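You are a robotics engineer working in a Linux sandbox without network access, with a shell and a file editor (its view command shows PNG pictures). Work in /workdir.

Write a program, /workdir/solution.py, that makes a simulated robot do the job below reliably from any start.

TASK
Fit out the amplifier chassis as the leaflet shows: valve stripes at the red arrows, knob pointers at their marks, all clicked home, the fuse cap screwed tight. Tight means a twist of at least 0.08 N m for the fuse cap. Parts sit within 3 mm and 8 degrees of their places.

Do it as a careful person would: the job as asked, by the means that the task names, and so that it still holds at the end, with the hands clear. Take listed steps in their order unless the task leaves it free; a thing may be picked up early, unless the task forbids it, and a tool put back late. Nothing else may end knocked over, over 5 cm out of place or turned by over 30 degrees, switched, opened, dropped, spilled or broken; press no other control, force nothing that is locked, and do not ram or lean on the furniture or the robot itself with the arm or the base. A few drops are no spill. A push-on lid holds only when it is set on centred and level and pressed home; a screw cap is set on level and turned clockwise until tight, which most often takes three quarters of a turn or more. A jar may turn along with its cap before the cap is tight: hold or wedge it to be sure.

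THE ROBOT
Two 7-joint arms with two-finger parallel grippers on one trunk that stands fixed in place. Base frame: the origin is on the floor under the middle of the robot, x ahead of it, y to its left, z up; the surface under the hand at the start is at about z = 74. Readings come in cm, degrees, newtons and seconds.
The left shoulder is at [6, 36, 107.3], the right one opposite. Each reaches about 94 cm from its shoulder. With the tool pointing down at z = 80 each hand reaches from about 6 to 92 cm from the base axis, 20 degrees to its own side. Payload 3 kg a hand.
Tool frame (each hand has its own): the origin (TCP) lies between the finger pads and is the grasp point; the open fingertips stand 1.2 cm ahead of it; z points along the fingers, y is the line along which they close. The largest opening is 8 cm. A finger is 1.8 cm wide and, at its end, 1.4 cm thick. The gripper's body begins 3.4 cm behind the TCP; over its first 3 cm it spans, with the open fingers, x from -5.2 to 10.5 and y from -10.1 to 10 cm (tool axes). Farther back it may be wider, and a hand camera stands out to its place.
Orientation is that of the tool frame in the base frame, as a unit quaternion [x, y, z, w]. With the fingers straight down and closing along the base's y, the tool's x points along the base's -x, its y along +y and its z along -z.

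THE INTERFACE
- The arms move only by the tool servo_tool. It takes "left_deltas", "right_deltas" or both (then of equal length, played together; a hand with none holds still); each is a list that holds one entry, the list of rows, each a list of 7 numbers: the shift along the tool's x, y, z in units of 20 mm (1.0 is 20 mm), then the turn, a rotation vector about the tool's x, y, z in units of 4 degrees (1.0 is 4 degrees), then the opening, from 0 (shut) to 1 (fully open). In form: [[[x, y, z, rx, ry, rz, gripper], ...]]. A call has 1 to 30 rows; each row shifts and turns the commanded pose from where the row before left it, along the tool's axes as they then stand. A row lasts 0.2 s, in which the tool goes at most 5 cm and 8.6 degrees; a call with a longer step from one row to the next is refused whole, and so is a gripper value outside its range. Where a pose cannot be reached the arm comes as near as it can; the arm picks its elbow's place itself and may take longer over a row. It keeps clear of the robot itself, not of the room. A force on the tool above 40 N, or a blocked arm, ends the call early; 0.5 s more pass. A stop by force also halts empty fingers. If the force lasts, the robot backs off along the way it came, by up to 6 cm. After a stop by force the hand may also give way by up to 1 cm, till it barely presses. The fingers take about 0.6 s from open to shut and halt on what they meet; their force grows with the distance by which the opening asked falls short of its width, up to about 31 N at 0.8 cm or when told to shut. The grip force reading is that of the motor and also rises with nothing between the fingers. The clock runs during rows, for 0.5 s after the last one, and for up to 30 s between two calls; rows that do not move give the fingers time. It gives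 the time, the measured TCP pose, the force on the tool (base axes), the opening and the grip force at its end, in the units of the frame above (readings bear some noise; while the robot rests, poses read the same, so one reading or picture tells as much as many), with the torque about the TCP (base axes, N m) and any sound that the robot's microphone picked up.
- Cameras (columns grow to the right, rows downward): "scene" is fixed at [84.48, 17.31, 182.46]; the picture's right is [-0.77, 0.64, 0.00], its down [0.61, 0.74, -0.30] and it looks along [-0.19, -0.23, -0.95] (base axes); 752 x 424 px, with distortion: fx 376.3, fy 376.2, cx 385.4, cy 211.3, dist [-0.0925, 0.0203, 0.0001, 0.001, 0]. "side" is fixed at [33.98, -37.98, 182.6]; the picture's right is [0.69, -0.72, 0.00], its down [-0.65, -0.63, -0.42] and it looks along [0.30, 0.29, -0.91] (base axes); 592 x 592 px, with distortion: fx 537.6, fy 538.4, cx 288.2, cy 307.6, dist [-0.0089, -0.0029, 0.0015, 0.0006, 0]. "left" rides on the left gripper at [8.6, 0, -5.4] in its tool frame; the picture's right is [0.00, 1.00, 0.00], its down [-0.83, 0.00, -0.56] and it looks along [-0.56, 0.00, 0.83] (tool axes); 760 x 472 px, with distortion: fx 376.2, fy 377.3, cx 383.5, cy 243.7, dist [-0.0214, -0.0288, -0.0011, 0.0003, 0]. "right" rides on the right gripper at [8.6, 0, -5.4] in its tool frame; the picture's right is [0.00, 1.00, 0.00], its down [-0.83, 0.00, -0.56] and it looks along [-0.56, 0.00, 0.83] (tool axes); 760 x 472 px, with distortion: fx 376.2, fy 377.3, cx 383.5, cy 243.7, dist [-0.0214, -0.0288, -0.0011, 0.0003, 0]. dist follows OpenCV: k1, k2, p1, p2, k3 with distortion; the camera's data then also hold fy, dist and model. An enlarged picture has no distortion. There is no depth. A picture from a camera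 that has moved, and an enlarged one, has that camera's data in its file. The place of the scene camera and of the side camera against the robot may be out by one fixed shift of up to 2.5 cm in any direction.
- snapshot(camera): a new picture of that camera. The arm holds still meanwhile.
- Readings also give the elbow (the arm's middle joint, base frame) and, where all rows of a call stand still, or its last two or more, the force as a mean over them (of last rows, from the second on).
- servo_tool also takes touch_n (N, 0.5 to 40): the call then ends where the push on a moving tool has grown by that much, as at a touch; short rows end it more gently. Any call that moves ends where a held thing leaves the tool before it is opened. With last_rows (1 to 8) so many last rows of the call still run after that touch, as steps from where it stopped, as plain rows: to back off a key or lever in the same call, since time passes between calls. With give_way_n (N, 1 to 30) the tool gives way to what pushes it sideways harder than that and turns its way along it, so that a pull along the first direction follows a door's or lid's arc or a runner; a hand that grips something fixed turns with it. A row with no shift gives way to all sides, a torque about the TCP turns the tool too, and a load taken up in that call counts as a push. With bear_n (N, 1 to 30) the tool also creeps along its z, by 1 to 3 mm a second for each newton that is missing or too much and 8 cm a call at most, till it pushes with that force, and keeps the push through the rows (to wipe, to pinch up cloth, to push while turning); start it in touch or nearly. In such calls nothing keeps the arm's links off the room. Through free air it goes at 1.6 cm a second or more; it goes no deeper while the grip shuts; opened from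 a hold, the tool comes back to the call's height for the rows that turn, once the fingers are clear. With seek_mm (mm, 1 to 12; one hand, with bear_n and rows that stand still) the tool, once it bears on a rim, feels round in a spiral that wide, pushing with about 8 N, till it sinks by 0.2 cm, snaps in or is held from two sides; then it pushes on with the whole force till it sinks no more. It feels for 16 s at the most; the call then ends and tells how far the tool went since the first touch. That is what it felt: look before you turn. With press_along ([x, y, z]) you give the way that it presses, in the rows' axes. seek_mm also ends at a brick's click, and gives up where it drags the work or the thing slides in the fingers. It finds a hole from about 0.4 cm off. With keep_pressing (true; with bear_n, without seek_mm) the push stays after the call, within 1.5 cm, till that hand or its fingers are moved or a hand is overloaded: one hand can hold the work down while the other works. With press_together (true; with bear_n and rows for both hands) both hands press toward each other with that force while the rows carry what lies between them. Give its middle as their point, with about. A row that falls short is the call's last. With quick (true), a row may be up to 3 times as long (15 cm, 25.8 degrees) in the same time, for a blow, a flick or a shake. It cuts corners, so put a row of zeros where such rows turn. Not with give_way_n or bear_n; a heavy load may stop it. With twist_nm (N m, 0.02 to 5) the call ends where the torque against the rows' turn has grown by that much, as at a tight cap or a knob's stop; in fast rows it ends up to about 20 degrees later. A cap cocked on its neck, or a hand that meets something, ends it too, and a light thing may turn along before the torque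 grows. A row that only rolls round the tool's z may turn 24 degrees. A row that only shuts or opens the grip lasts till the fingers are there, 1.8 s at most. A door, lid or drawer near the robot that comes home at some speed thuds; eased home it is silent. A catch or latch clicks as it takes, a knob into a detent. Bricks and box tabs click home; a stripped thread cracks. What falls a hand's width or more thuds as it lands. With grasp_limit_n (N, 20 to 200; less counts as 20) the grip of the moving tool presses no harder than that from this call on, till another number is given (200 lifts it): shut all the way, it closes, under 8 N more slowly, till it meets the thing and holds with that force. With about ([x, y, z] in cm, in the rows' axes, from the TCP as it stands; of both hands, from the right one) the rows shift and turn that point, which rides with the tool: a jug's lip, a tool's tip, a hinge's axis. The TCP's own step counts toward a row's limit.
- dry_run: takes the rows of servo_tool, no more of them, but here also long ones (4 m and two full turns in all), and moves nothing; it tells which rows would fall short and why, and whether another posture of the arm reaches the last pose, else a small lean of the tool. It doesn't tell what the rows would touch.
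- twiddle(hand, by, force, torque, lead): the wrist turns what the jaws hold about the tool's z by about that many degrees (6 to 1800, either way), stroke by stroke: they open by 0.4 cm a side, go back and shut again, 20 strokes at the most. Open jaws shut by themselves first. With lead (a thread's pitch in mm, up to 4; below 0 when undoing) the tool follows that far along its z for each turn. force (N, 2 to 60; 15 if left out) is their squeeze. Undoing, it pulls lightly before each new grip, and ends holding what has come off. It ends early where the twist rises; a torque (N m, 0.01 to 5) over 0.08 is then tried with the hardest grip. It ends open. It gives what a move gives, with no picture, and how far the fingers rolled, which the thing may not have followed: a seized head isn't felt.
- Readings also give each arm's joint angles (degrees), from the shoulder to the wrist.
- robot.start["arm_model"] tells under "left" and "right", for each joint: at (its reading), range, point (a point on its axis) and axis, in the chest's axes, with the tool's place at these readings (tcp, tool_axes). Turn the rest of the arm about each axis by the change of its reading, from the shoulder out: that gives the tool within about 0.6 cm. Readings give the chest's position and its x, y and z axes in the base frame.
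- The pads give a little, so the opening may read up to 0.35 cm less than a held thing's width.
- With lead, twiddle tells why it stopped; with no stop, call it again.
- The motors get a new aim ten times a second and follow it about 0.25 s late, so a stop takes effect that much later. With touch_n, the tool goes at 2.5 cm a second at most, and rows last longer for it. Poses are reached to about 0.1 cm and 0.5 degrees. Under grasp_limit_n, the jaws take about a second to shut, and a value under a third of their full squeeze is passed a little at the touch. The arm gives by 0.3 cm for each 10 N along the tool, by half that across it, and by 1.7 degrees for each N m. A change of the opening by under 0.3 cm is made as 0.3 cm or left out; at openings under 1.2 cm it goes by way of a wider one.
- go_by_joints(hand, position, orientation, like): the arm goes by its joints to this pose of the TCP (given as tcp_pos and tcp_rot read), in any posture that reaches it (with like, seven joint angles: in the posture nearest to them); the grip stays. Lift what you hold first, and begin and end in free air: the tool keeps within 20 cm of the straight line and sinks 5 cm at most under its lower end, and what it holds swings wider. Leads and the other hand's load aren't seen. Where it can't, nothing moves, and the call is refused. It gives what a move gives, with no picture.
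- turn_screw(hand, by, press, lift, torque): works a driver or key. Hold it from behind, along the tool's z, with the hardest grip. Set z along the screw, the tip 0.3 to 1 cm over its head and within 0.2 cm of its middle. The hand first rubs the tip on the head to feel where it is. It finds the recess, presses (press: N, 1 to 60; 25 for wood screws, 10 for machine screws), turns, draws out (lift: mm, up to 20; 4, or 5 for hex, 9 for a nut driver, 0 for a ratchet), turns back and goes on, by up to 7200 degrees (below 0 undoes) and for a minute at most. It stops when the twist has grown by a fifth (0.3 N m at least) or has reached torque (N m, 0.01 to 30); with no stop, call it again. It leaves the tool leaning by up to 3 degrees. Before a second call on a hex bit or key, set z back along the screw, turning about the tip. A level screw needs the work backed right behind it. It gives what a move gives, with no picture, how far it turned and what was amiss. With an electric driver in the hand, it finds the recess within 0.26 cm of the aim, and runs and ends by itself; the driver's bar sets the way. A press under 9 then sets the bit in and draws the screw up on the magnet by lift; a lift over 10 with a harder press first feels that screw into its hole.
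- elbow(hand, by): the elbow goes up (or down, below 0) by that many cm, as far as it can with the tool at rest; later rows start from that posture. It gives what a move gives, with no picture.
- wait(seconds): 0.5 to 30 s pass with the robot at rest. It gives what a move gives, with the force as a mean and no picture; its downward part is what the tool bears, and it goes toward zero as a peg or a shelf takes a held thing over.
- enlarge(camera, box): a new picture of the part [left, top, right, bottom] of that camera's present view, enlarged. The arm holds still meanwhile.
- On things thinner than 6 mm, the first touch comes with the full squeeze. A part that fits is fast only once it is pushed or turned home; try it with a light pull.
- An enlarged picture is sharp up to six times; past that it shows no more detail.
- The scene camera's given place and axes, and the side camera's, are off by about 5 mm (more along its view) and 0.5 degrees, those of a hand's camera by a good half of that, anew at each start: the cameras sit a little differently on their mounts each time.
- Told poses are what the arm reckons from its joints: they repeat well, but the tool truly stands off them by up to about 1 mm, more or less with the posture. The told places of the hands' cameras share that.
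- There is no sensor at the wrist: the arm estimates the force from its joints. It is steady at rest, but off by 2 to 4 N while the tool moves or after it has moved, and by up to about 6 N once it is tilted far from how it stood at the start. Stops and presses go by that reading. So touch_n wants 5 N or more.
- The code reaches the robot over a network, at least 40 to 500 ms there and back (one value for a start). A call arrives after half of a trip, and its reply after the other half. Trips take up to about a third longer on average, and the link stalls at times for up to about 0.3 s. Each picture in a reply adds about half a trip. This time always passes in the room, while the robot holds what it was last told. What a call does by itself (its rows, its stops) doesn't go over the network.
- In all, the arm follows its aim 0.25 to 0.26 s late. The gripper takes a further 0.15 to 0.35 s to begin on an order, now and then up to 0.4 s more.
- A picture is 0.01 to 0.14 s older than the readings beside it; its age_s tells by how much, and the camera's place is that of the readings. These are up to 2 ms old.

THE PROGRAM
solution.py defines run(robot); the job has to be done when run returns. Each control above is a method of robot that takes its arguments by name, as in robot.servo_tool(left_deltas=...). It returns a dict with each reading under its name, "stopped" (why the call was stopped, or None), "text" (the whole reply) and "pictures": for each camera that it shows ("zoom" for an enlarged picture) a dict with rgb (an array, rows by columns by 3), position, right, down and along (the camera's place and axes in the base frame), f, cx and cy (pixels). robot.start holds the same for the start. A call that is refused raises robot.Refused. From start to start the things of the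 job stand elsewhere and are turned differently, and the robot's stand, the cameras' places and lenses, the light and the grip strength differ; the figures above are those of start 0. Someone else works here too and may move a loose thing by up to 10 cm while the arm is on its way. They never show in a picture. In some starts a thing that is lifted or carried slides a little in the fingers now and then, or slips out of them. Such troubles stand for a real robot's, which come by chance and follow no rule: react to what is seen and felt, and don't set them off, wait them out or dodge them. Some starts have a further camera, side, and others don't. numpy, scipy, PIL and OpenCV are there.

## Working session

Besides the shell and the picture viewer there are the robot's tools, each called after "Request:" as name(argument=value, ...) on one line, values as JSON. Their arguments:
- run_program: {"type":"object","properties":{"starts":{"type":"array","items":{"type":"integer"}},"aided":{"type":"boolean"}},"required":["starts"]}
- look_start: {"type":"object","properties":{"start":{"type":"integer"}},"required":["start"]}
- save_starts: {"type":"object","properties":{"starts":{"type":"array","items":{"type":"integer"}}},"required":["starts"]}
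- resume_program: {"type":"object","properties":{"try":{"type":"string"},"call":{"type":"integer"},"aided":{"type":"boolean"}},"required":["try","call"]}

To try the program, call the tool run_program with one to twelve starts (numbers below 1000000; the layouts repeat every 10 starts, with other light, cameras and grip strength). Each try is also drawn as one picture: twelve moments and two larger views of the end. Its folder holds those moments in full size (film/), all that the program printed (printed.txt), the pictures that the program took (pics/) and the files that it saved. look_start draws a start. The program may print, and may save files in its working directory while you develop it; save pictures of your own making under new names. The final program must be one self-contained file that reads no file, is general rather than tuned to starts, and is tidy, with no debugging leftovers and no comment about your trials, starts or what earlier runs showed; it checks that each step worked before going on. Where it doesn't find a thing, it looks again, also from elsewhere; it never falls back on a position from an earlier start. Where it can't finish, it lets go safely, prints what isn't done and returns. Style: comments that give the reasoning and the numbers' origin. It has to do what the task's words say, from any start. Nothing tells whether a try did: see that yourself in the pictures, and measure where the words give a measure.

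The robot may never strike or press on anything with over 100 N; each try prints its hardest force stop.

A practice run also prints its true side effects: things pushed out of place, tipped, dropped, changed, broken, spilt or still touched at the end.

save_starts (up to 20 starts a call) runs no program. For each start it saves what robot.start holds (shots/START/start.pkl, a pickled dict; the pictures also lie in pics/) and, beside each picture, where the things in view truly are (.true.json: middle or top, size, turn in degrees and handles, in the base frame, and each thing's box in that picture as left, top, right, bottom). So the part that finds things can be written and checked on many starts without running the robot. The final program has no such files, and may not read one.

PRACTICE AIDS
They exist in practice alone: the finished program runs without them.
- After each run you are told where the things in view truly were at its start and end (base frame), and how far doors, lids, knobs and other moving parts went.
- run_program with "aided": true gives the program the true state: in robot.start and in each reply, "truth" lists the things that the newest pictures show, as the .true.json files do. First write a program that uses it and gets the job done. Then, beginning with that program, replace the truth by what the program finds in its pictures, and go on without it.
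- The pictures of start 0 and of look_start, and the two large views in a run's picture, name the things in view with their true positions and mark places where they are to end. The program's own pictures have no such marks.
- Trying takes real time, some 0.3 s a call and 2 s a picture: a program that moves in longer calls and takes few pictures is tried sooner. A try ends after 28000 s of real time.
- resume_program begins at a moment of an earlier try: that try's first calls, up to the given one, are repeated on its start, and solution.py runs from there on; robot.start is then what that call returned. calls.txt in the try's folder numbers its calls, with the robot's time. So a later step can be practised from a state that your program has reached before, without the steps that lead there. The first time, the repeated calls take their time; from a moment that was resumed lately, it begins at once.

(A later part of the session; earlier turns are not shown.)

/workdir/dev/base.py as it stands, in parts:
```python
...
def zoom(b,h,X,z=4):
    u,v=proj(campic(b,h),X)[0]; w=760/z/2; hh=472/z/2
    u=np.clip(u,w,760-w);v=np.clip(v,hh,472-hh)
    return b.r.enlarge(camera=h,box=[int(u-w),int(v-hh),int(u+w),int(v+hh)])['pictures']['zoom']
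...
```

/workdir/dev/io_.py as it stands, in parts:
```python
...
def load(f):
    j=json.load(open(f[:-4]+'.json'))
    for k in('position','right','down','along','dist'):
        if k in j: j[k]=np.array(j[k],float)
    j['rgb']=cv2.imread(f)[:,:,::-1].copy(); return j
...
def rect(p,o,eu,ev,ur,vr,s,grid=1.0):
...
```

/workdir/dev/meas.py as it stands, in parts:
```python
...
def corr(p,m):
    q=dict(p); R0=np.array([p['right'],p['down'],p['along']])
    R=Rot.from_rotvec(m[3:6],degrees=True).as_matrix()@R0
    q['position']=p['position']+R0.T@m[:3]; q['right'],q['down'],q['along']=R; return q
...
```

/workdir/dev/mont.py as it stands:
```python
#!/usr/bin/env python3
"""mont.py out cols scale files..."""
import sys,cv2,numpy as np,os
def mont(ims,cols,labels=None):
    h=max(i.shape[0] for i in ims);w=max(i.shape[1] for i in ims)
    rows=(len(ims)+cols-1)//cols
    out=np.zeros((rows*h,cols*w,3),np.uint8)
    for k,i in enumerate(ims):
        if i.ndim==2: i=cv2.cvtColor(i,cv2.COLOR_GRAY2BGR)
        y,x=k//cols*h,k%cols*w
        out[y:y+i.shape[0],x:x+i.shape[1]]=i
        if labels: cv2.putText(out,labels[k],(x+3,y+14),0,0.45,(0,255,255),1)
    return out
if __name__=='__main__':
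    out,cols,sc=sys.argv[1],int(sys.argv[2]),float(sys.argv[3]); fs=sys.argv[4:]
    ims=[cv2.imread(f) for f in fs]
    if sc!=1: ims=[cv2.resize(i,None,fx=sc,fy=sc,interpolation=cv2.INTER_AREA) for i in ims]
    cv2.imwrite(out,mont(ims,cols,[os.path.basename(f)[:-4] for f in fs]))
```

Request:
run_program(starts=[0], aided=true)

```text
start 0: the program ran to its end; ended at 196 s after 110 calls; force stops 0; side effects: none; picture: runs/008_start0/film.png
truly, at the start (base frame, cm): amplifier chassis middle [66.5, -1.0, 80.1], turned -90.0 degrees; glass fuse middle [66.0, -40.0, 76.4], turned -90.0 degrees; small valve middle [66.0, 36.0, 78.1], turned -90.0 degrees; screening can middle [71.1, -24.2, 76.2], turned 157.0 degrees; small valve middle [66.0, 29.0, 78.1], turned -90.0 degrees; screening can middle [76.5, -31.0, 78.0], turned -90.0 degrees; small valve middle [70.2, 23.7, 75.8], turned 166.0 degrees; screening can middle [78.9, -23.8, 76.2], turned 80.0 degrees; output valve middle [75.0, 29.0, 79.7], turned -65.0 degrees; output valve middle [79.9, 22.3, 76.3], turned -140.0 degrees; rectifier valve middle [75.0, 36.0, 78.9], turned -55.0 degrees; filter capacitor middle [66.5, -24.5, 77.7], turned -90.0 degrees; filter capacitor middle [40.0, -26.4, 75.8], turned 17.0 degrees; red pointer knob middle [53.6, -35.0, 75.7], turned -40.0 degrees; blue pointer knob middle [51.7, 22.4, 75.7], turned 109.0 degrees; green pointer knob middle [53.7, 38.5, 75.7], turned 49.0 degrees
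truly, at the end (base frame, cm): amplifier chassis middle [66.5, -1.0, 80.1], turned -90.0 degrees; glass fuse middle [51.8, -16.1, 75.1], turned -70.0 degrees; small valve middle [44.0, 20.0, 76.8], turned -90.0 degrees; screening can middle [71.2, -24.2, 76.2], turned 157.0 degrees; small valve middle [61.7, -2.6, 80.4], turned -86.0 degrees; screening can middle [64.7, -0.5, 82.7], turned -90.0 degrees; small valve middle [70.2, 23.7, 75.8], turned 166.0 degrees; screening can middle [78.9, -23.8, 76.2], turned 80.0 degrees; output valve middle [72.1, 4.9, 84.3], turned -94.0 degrees; output valve middle [79.9, 22.3, 76.3], turned -148.0 degrees; rectifier valve middle [72.1, -1.6, 83.5], turned -90.0 degrees; filter capacitor middle [64.7, -13.4, 82.3], turned -90.0 degrees; filter capacitor middle [40.0, -26.4, 75.8], turned 17.0 degrees; red pointer knob middle [59.2, 12.0, 80.6], turned -90.0 degrees; blue pointer knob middle [51.7, 22.4, 75.7], turned 109.0 degrees; green pointer knob middle [53.7, 38.5, 75.7], turned 49.0 degrees
] yaw=-0.0 F=[-3.5, 0.5, 19.1] M=[-0.15, 0.12, 0.15] o=3.45 g=30.7 ['heard: snap']
bear28     t=143.0 p=[64.79, -13.42, 83.84] yaw=-0.0 F=[-7.1, -0.9, 27.3] M=[-0.18, 0.12, 0.17] o=3.45 g=31.1 
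open       t=145.0 p=[64.78, -13.43, 83.84] yaw=-0.0 F=[-1.0, 0.8, 2.6] M=[-0.12, -0.01, 0.16] o=4.75 g=0.1 
--- fuse
grip       t=151.7 p=[65.99, -40.03, 77.81] yaw=0.2 F=[0.7, 1.4, 2.9] M=[-0.07, 0.17, 0.08] o=0.53 g=30.9 
lifted     t=153.5 p=[66.09, -40.04, 88.05] yaw=-0.1 F=[0.8, -0.5, 0.2] M=[0.14, 0.03, -0.02] o=0.53 g=30.9 
above      t=157.1 p=[59.23, -14.4, 85.05] yaw=0.2 F=[0.7, 1.0, 2.5] M=[-0.24, 0.13, -0.03] o=0.53 g=30.5 
touch      t=159.0 p=[59.2, -14.39, 84.63] yaw=0.1 F=[1.9, 0.6, 3.2] M=[-0.1, 0.25, 0.04] o=0.53 g=31.2 ["stopped in row 6 (right hand): the force on the tool changed by as much as was asked; the commanded pose now lies on the row's line, as far along as the tool got"]
bear5      t=160.6 p=[59.21, -14.39, 84.61] yaw=0.1 F=[2.0, 0.1, 5.7] M=[-0.08, 0.21, 0.04] o=0.53 g=30.9 
bear10     t=162.2 p=[59.2, -14.4, 84.61] yaw=0.1 F=[1.9, 1.1, 9.7] M=[-0.08, 0.24, 0.04] o=0.53 g=31.8 
open       t=163.6 p=[59.18, -14.41, 84.61] yaw=0.1 F=[1.5, -0.3, 3.0] M=[0.0, 0.25, 0.06] o=1.82 g=0.1 ['heard: thud']
--- red knob
grip       t=173.5 p=[53.63, -35.05, 76.19] yaw=50.1 F=[1.2, 1.4, 2.5] M=[-0.13, 0.08, -0.03] o=2.23 g=30.6 
lifted     t=175.5 p=[53.58, -35.01, 89.97] yaw=50.1 F=[2.3, 0.1, 2.2] M=[-0.13, 0.31, -0.01] o=2.23 g=30.6 
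above      t=180.5 p=[59.17, 12.06, 82.91] yaw=0.0 F=[3.3, 0.6, 3.6] M=[-0.1, 0.4, 0.08] o=2.23 g=31.2 
touch      t=184.2 p=[59.21, 11.99, 81.17] yaw=0.0 F=[1.8, -0.1, 3.2] M=[-0.03, 0.2, 0.2] o=2.23 g=31.2 ["stopped in row 14 (right hand): the force on the tool changed by as much as was asked; the commanded pose now lies on the row's line, as far along as the tool got"]
bear5      t=185.8 p=[59.22, 12.0, 81.16] yaw=0.0 F=[2.1, 0.1, 5.5] M=[-0.04, 0.21, 0.2] o=2.23 g=30.8 
bear10     t=187.4 p=[59.24, 12.03, 81.16] yaw=0.0 F=[0.5, -1.3, 9.4] M=[-0.06, 0.23, 0.2] o=2.23 g=30.8 
bear15     t=189.0 p=[59.24, 12.04, 81.15] yaw=0.0 F=[-1.9, -3.3, 15.0] M=[-0.09, 0.24, 0.2] o=2.23 g=30.9 
bear20     t=190.6 p=[59.24, 12.04, 81.14] yaw=0.0 F=[-3.9, -5.4, 20.1] M=[-0.13, 0.28, 0.2] o=2.23 g=31.0 
bear28     t=192.3 p=[59.26, 12.03, 80.93] yaw=0.0 F=[-8.2, -9.1, 27.5] M=[-0.11, 0.21, 0.21] o=2.23 g=30.7 ['heard: snap']
open       t=194.3 p=[59.26, 12.03, 80.92] yaw=-0.0 F=[1.6, -0.2, 2.6] M=[-0.02, 0.17, 0.18] o=3.52 g=0.0
```

```bash
cd /workdir; grep -v -e ^grip -e ^lifted runs/008_start0/printed.txt | head -50 | sed 's/ M=[^]]*]//; s/the force on the tool changed.*//' | cut -c1-230; d=runs/008_start0/pics; dev/mont.py pics/m.png 3 0.66 $(ls $d/*.png | sed -n '5,10p')
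```

```text
--- valve, wrong yaw
above      t=14.6 p=[72.12, 5.0, 88.56] yaw=25.0 F=[1.6, 0.7, 0.0] o=2.75 g=30.8 
bear10     t=17.2 p=[72.19, 5.04, 87.44] yaw=25.0 F=[-0.3, 1.1, 9.8] o=2.75 g=31.3 
bear25     t=19.8 p=[72.27, 4.98, 86.86] yaw=25.1 F=[-4.5, 3.7, 23.7] o=2.75 g=31.1 
turn       t=21.4 p=[72.25, 4.98, 86.85] yaw=20.2 F=[-3.2, 1.2, 21.6] o=2.75 g=31.3 
turn       t=23.0 p=[72.3, 4.94, 86.85] yaw=15.3 F=[-3.6, 3.4, 24.0] o=2.75 g=31.0 ['heard: snap']
turn       t=24.6 p=[72.3, 4.94, 86.82] yaw=10.3 F=[-3.9, 2.6, 24.5] o=2.75 g=31.3 
turn       t=26.1 p=[72.33, 4.92, 86.82] yaw=5.4 F=[-5.5, 3.0, 25.2] o=2.75 g=31.2 
turn       t=27.8 p=[72.31, 4.92, 86.81] yaw=0.1 F=[-3.7, 1.4, 25.5] o=2.75 g=31.0 
turn       t=29.4 p=[72.34, 4.89, 86.81] yaw=-4.6 F=[-3.9, 3.0, 24.9] o=2.75 g=31.5 
open       t=31.4 p=[72.33, 4.9, 86.81] yaw=-4.6 F=[1.6, 1.1, 0.9] o=4.05 g=0.1 
--- rectifier, 2.5 mm off, seek
above      t=45.8 p=[72.15, -1.21, 86.74] yaw=-0.3 F=[0.7, 0.4, -0.3] o=2.73 g=30.9 
seek       t=51.5 p=[72.07, -1.67, 85.36] yaw=-0.0 F=[0.9, 0.1, 2.1] o=2.73 g=31.0 ['the left tool went since the first touch: [-0.13, -0.43, -1.08]', 'heard: snap', 'stopped in row 5 (left hand): it sank and bears again, or is he
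open       t=52.7 p=[72.08, -1.65, 85.34] yaw=-0.0 F=[2.1, 0.6, 3.1] o=4.03 g=0.1 
--- small, 1.5 mm off, no seek
above      t=66.1 p=[64.68, -0.32, 85.14] yaw=-0.0 F=[0.9, 1.1, 0.1] o=1.98 g=30.9 
bear10     t=68.7 p=[64.72, -0.35, 84.49] yaw=-0.0 F=[-0.7, 1.1, 9.4] o=1.98 g=31.3 
bear25     t=71.3 p=[64.84, -0.41, 84.51] yaw=-0.0 F=[-4.5, 3.1, 24.8] o=1.98 g=31.1 
open       t=72.9 p=[64.93, -0.48, 84.48] yaw=0.1 F=[1.0, 0.8, 0.3] o=3.17 g=0.0 
--- small, stood on the table
above      t=85.3 p=[44.02, 19.9, 78.68] yaw=0.1 F=[1.3, -1.7, -0.7] o=1.98 g=31.3 
touch      t=87.0 p=[44.08, 19.93, 78.26] yaw=0.1 F=[0.9, -1.6, 0.6] o=1.98 g=31.2 ["stopped in row 6 (left hand): 
open       t=88.0 p=[44.0, 19.98, 78.27] yaw=0.1 F=[1.3, -1.4, 0.0] o=3.17 g=0.0 
--- can
above      t=106.2 p=[64.68, -0.4, 91.07] yaw=-0.0 F=[1.1, -0.5, 1.5] o=2.73 g=31.6 
touch      t=110.4 p=[64.66, -0.48, 86.41] yaw=-0.0 F=[1.3, 1.8, 5.2] o=2.73 g=31.3 ["stopped in row 17 (right hand): 
bear5      t=112.0 p=[64.66, -0.47, 86.48] yaw=-0.0 F=[1.0, 1.1, 3.6] o=2.73 g=30.8 
bear10     t=113.6 p=[64.69, -0.46, 85.63] yaw=-0.0 F=[0.5, 0.3, 0.3] o=2.73 g=30.6 
bear15     t=115.2 p=[64.74, -0.43, 84.46] yaw=-0.1 F=[-1.2, -2.1, 13.5] o=2.73 g=30.9 
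bear20     t=116.8 p=[64.74, -0.49, 84.37] yaw=-0.1 F=[-5.7, -4.7, 20.7] o=2.73 g=30.7 ['heard: snap']
bear28     t=118.4 p=[64.74, -0.48, 84.36] yaw=-0.1 F=[-8.9, -6.8, 28.1] o=2.73 g=30.3 
open       t=120.0 p=[64.81, -0.42, 84.34] yaw=-0.1 F=[0.4, -0.6, 2.6] o=4.03 g=0.1 
--- capacitor
above      t=132.1 p=[64.71, -13.43, 85.81] yaw=-0.0 F=[0.8, 0.1, 2.3] o=3.45 g=30.7 
touch      t=134.8 p=[64.76, -13.42, 84.76] yaw=-0.0 F=[3.4, 1.1, -0.1] o=3.45 g=30.8 ["stopped in row 10 (right hand): 
bear5      t=136.5 p=[64.75, -13.38, 84.62] yaw=-0.0 F=[4.1, 2.1, 2.3] o=3.45 g=30.8 
bear10     t=138.1 p=[64.76, -13.43, 84.4] yaw=0.0 F=[2.9, 0.2, 8.5] o=3.45 g=30.6 
bear15     t=139.7 p=[64.76, -13.41, 84.26] yaw=-0.0 F=[-0.8, 0.2, 14.2] o=3.45 g=31.2 
bear20     t=141.3 p=[64.78, -13.42, 83.85] yaw=-0.0 F=[-3.5, 0.5, 19.1] o=3.45 g=30.7 ['heard: snap']
bear28     t=143.0 p=[64.79, -13.42, 83.84] yaw=-0.0 F=[-7.1, -0.9, 27.3] o=3.45 g=31.1 
open       t=145.0 p=[64.78, -13.43, 83.84] yaw=-0.0 F=[-1.0, 0.8, 2.6] o=4.75 g=0.1 
--- fuse
above      t=157.1 p=[59.23, -14.4, 85.05] yaw=0.2 F=[0.7, 1.0, 2.5] o=0.53 g=30.5 
touch      t=159.0 p=[59.2, -14.39, 84.63] yaw=0.1 F=[1.9, 0.6, 3.2] o=0.53 g=31.2 ["stopped in row 6 (right hand): 
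bear5      t=160.6 p=[59.21, -14.39, 84.61] yaw=0.1 F=[2.0, 0.1, 5.7] o=0.53 g=30.9 
bear10     t=162.2 p=[59.2, -14.4, 84.61] yaw=0.1 F=[1.9, 1.1, 9.7] o=0.53 g=31.8 
open       t=163.6 p=[59.18, -14.41, 84.61] yaw=0.1 F=[1.5, -0.3, 3.0] o=1.82 g=0.1 ['heard: thud']
--- red knob
above      t=180.5 p=[59.17, 12.06, 82.91] yaw=0.0 F=[3.3, 0.6, 3.6] o=2.23 g=31.2 
```

View /workdir/pics/m.png

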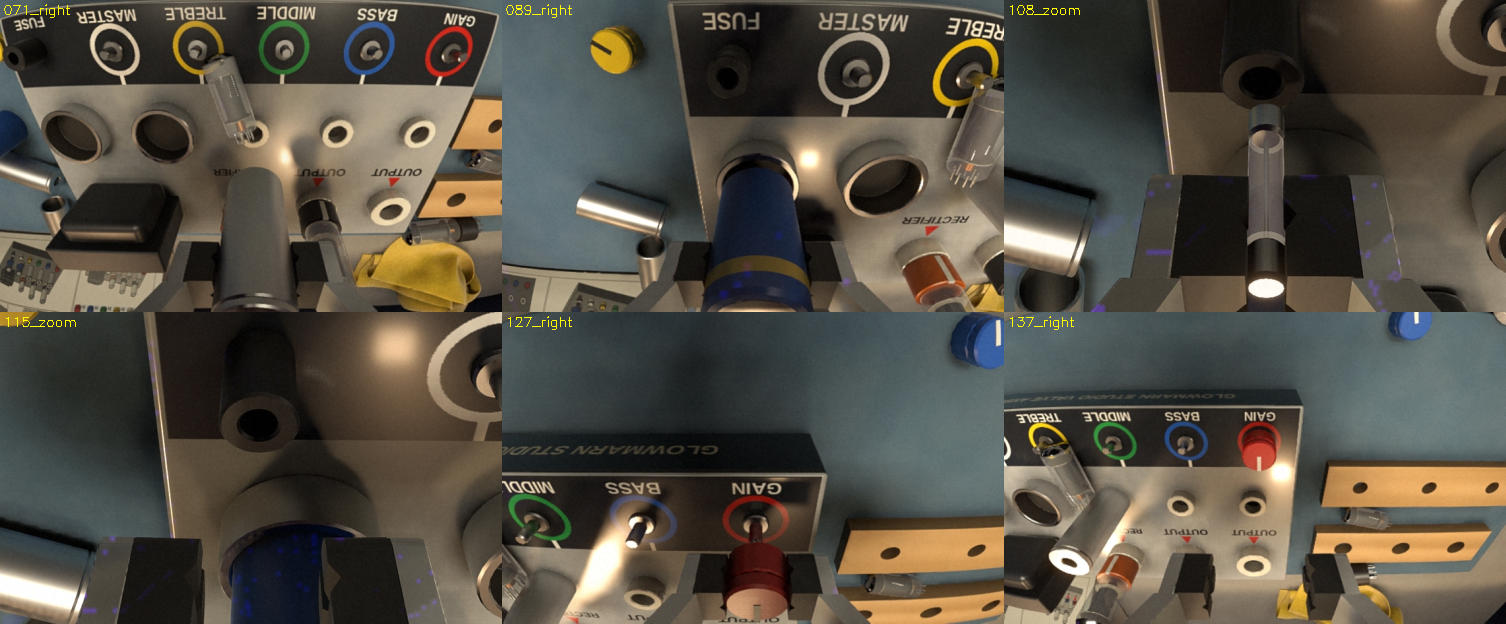

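```bash
cd /workdir/dev
cat > m_f.py <<'E'
from meas import *
import pickle
fs=sorted(glob.glob('/workdir/runs/006_start2/pics/*zoom.png'))
P=pickle.load(open('ch3.pkl','rb'))
def cam(v,i):
    h='r' if i<15 else 'l'; k=i//3 if i<15 else i-25
    q=corr(v,np.array([P[h+str(j)] for j in range(6)]))
    q['cx']=v['cx']+P['pp']+v['f']*P['U'+h]/376;q['cy']=v['cy']+P['pp']+v['f']*P['W'+h]/376; q['f']=v['f']*(1+P['F'+h]/100)
    q['position']=q['position']-np.array([P[f'd{k}{j}'] for j in range(3)])
    return q
from mont import mont
ims=[]
for i in (1,4,7,10,13):
    q=cam(load(fs[i]),i)
    # plane through the holder's axis, facing the camera
    o=np.array([71.5-7.3,-14.4,79.3]); d=q['position']-o; d[2]=0; d/=np.linalg.norm(d)
    ims.append(rect(q,o+[0,0,2.2],[0,1,0],[1,0,0],(-1.5,1.5),(-1.5,1.5),100,0.5))
for i in (1,4,7,10,13):
    q=cam(load(fs[i]),i)
    ims.append(rect(q,o+[0,0,2.4],[0,1,0],[1,0,0],(-1.5,1.5),(-1.5,1.5),100,0.5))
g=lambda im:(255*np.clip(im/140.,0,1)**0.6).astype(np.uint8)
cv2.imwrite('/workdir/pics/a.png',g(mont(ims,5)))
E
python3 m_f.py
```

```text
(no output)
```

View /workdir/pics/a.png

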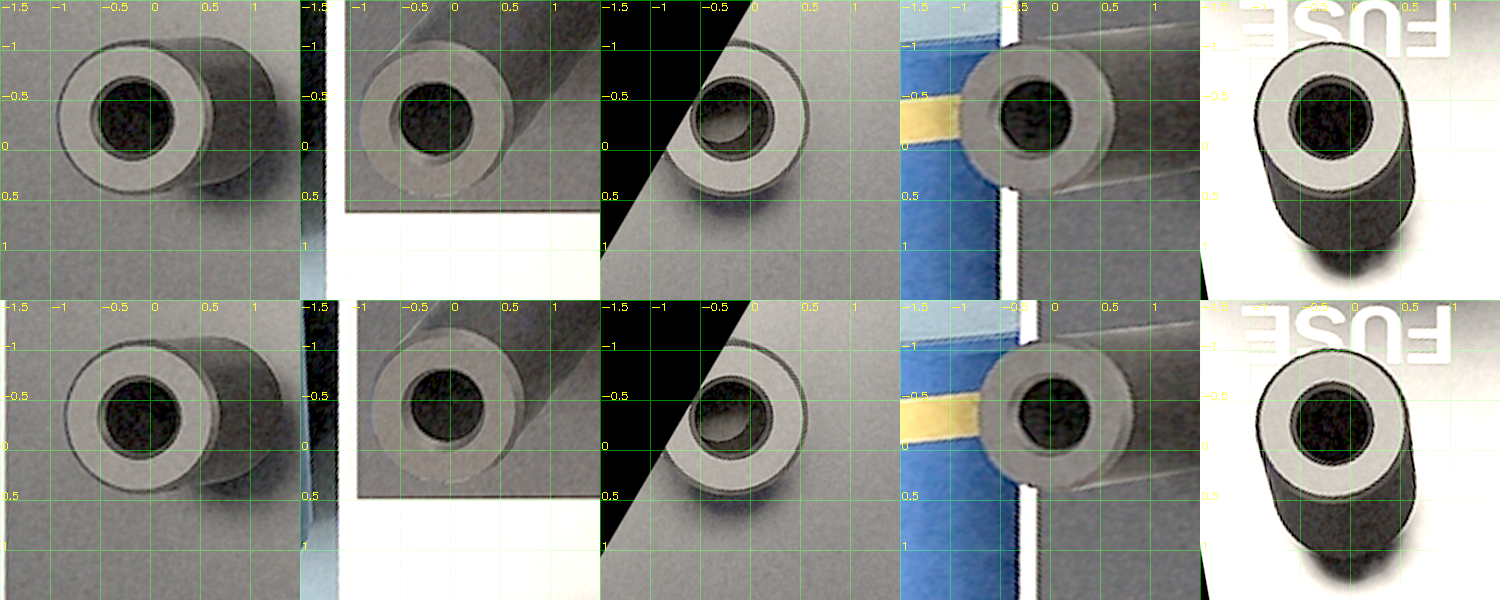

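```bash
cd /workdir; ls; ls dev; cat dev/base.py; cat solution.py
```

```text
dev
pics
runs
shots
solution.py
start0
tools_show.py
base.py
ch.pkl
ch2.pkl
ch3.pkl
io_.py
m_ch.py
m_ch2.py
m_ch3.py
m_f.py
meas.py
mont.py
import numpy as np, cv2, pickle
from scipy.spatial.transform import Rotation as Rot
def pose(r,h): return np.array(r[h+'_tcp_pos'],float), Rot.from_quat(r[h+'_tcp_rot']).as_matrix()
DOWN=np.array([[-1,0,0],[0,1,0],[0,0,-1.]])
def rz(d): return Rot.from_euler('z',d,degrees=True).as_matrix()
def ry(d): return Rot.from_euler('y',d,degrees=True).as_matrix()
def rx(d): return Rot.from_euler('x',d,degrees=True).as_matrix()
def rows_to(p0,R0,p1,R1,g,step=4.0,ang=8.0):
    rv=Rot.from_matrix(R0.T@R1).as_rotvec(degrees=True)
    n=int(max(1,np.ceil(np.linalg.norm(p1-p0)/step),np.ceil(np.linalg.norm(rv)/ang)))
    rows=[];R=R0.copy()
    for i in range(n):
        d=R.T@(p1-p0)/n
        rows.append([*(d/2),*(rv/n/4),g]); R=R@Rot.from_rotvec(rv/n,degrees=True).as_matrix()
    return [[float(v) for v in r] for r in rows]
class B:
    def __init__(s,robot): s.r=robot; s.last=robot.start
    def move(s,h,p,R,g=1.0,step=4.0,**kw):
        p0,R0=pose(s.last,h)
        rows=rows_to(p0,R0,np.array(p,float),R,g,step)
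        for i in range(0,len(rows),30):
            s.last=s.r.servo_tool(**{h+'_deltas':[rows[i:i+30]]},**kw)
        return s.last
def proj(p,X):
    X=np.atleast_2d(np.array(X,float))-np.array(p['position'])
    Rm=np.array([p['right'],p['down'],p['along']]); c=X@Rm.T
    x=c[:,0]/c[:,2];y=c[:,1]/c[:,2]
    if 'dist' in p:
        k1,k2,p1,p2,k3=p['dist'];r2=x*x+y*y;g=1+k1*r2+k2*r2*r2+k3*r2**3
        x,y=x*g+2*p1*x*y+p2*(r2+2*x*x),y*g+p1*(r2+2*y*y)+2*p2*x*y
    return np.c_[p['f']*x+p['cx'],p.get('fy',p['f'])*y+p['cy']]
def campic(b,h):
    p,R=pose(b.last,h); q=dict(b.r.start['pictures'][h])
    p0,R0=pose(b.r.start,h); T=R@R0.T
    q['position']=p+T@(np.array(q['position'])-p0)
    for k in('right','down','along'): q[k]=T@np.array(q[k])
    return q
def zoom(b,h,X,z=4):
    u,v=proj(campic(b,h),X)[0]; w=760/z/2; hh=472/z/2
    u=np.clip(u,w,760-w);v=np.clip(v,hh,472-hh)
    return b.r.enlarge(camera=h,box=[int(u-w),int(v-hh),int(u+w),int(v+hh)])['pictures']['zoom']
def look(b,h,X,d=20,yaw=0,tilt=0,g=1.0):
    # camera axis through X at distance d
    R=rz(yaw)@ry(tilt)@DOWN
    ax=R@np.array([-0.56,0,0.83]); cam=np.array(X)-d*ax
    p=cam-R@np.array([8.6,0,-5.4]); return b.move(h,p,R,g)
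def rep(b,h,tag=''):
    r=b.last; extra=[l for l in r['text'].split('\n') if not l.startswith(('left_','right_','chest','clock','left joints','right joints'))]
    p,R=pose(r,h); yaw=np.degrees(np.arctan2(-R[1,0],-R[0,0]))
    print(f"{tag:10s} t={r['clock']} p={r[h+'_tcp_pos']} yaw={yaw:.1f} F={r[h+'_ft_force']} M={r[h+'_moment']} o={r[h+'_opening']} g={r[h+'_grip_force']}",extra or '')
def rows(b,h,rr,tag='',**kw):
    b.last=b.r.servo_tool(**{h+'_deltas':[[[float(v) for v in r] for r in rr]]},**kw); rep(b,h,tag); return b.last
def still(b,h,g,n=1,tag='',**kw): return rows(b,h,[[0]*6+[g]]*n,tag,**kw)
def mv(b,h,p,R,g,tag='',**kw):
    b.move(h,p,R,g,**kw); rep(b,h,tag)
def thing(b,name,near):
    c=[t for t in b.r.start['truth'] if name in t['name']]
    return min(c,key=lambda t:np.linalg.norm(np.array(t['centre'][:2])-near))
def pick(b,h,xy,z,yaw,w,up=94):
    R=rz(yaw)@DOWN
    b.move(h,[*xy,up],R,(w+1.5)/8); b.move(h,[*xy,z],R,(w+1.5)/8,step=2)
    still(b,h,0,1,'grip'); b.move(h,[*xy,up],R,0,step=2); rep(b,h,'lifted')
def release(b,h,w,up=94):
    still(b,h,(w+1.2)/8,1,'open'); p,R=pose(b.last,h); b.move(h,[p[0],p[1],up],R,(w+1.2)/8,step=2)
exec(open('/workdir/dev/base.py').read())
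def run(robot):
    b=B(robot); h='left'; C=np.array([66.5,-1])
    b.move('right',[45,-45,110],DOWN)
    print('--- valve, wrong yaw')
    z=82.4; pick(b,h,[75,29],z,25,2.8,up=98); t=C+[5.6,6]; R=rz(25)@DOWN
    b.move(h,[*t,98],R,0); mv(b,h,[*t,z+6.0],R,0,'above')
    still(b,h,0,10,'bear10',bear_n=10); still(b,h,0,10,'bear25',bear_n=25)
    for i in range(6): rows(b,h,[[0,0,0,0,0,0.25,0]]*5,'turn',bear_n=25)
    release(b,h,2.8,98)
    print('--- rectifier, 2.5 mm off, seek')
    z=80.8; pick(b,h,[75,36],z,35,2.8,up=98); t=C+[5.6,-0.5+0.25]; R=DOWN
    b.move(h,[*t,98],R,0); mv(b,h,[*t,z+6.0],R,0,'above')
    still(b,h,0,5,'seek',bear_n=25,seek_mm=4)
    release(b,h,2.8,98)
    print('--- small, 1.5 mm off, no seek')
    z=79.5; pick(b,h,[66,29],z,0,2,up=95); t=C+[-1.8,0.5+0.15]
    b.move(h,[*t,95],R,0); mv(b,h,[*t,85.2],R,0,'above')
    still(b,h,0,10,'bear10',bear_n=10); still(b,h,0,10,'bear25',bear_n=25)
    release(b,h,2,98)
    print('--- small, stood on the table')
    pick(b,h,[66,36],z,0,2,up=90); t=[44,20]
    b.move(h,[*t,90],R,0); mv(b,h,[*t,78.6],R,0,'above'); mv(b,h,[*t,77.5],R,0,'touch',step=0.1,touch_n=5)
    release(b,h,2,98)
    b.move(h,[45,45,110],DOWN); h='right'
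    print('--- can')
    z=79.8; b.move(h,[76.5,-31,98],R,1); pick(b,h,[76.5,-31],z,0,2.8,up=95); t=C+[-1.8,0.5]
    b.move(h,[*t,95],R,0); mv(b,h,[*t,91],R,0,'above'); robot.snapshot(camera=h)
    mv(b,h,[*t,83],R,0,'touch',step=0.3,touch_n=5)
    for f in (5,10,15,20,28): still(b,h,0,5,f'bear{f}',bear_n=f)
    release(b,h,2.8,98)
    print('--- capacitor')
    z=79.2; pick(b,h,[66.5,-24.5],z,0,3.5,up=92); t=C+[-1.8,-12.45]
    b.move(h,[*t,92],R,0); mv(b,h,[*t,85.8],R,0,'above'); robot.snapshot(camera=h)
    mv(b,h,[*t,83],R,0,'touch',step=0.15,touch_n=5)
    for f in (5,10,15,20,28): still(b,h,0,5,f'bear{f}',bear_n=f)
    release(b,h,3.5,92)
    print('--- fuse')
    z=77.9; pick(b,h,[66,-40],z,0,0.6,up=88); t=C+[-7.3,-13.4]
    b.move(h,[t[0],-30,88],R,0);b.move(h,[*t,88],R,0); mv(b,h,[*t,85],R,0,'above'); robot.enlarge(camera=h,box=[230,260,530,446])
    mv(b,h,[*t,82.4],R,0,'touch',step=0.15,touch_n=5)
    for f in (5,10): still(b,h,0,5,f'bear{f}',bear_n=f)
    release(b,h,0.6,86); robot.enlarge(camera=h,box=[230,230,530,416])
    b.move(h,[*t,94],R,1)
    print('--- red knob')
    z=76.2; b.move(h,[53.6,-35,94],R,1); pick(b,h,[53.6,-35],z,50,2.3,up=90); t=C+[-7.3,13]
    b.move(h,[t[0]-6,t[1],90],R,0); b.move(h,[*t,90],R,0); mv(b,h,[*t,83],R,0,'above'); robot.snapshot(camera=h)
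    mv(b,h,[*t,80.5],R,0,'touch',step=0.15,touch_n=5)
    for f in (5,10,15,20,28): still(b,h,0,5,f'bear{f}',bear_n=f)
    release(b,h,2.3,92); robot.snapshot(camera=h)
```

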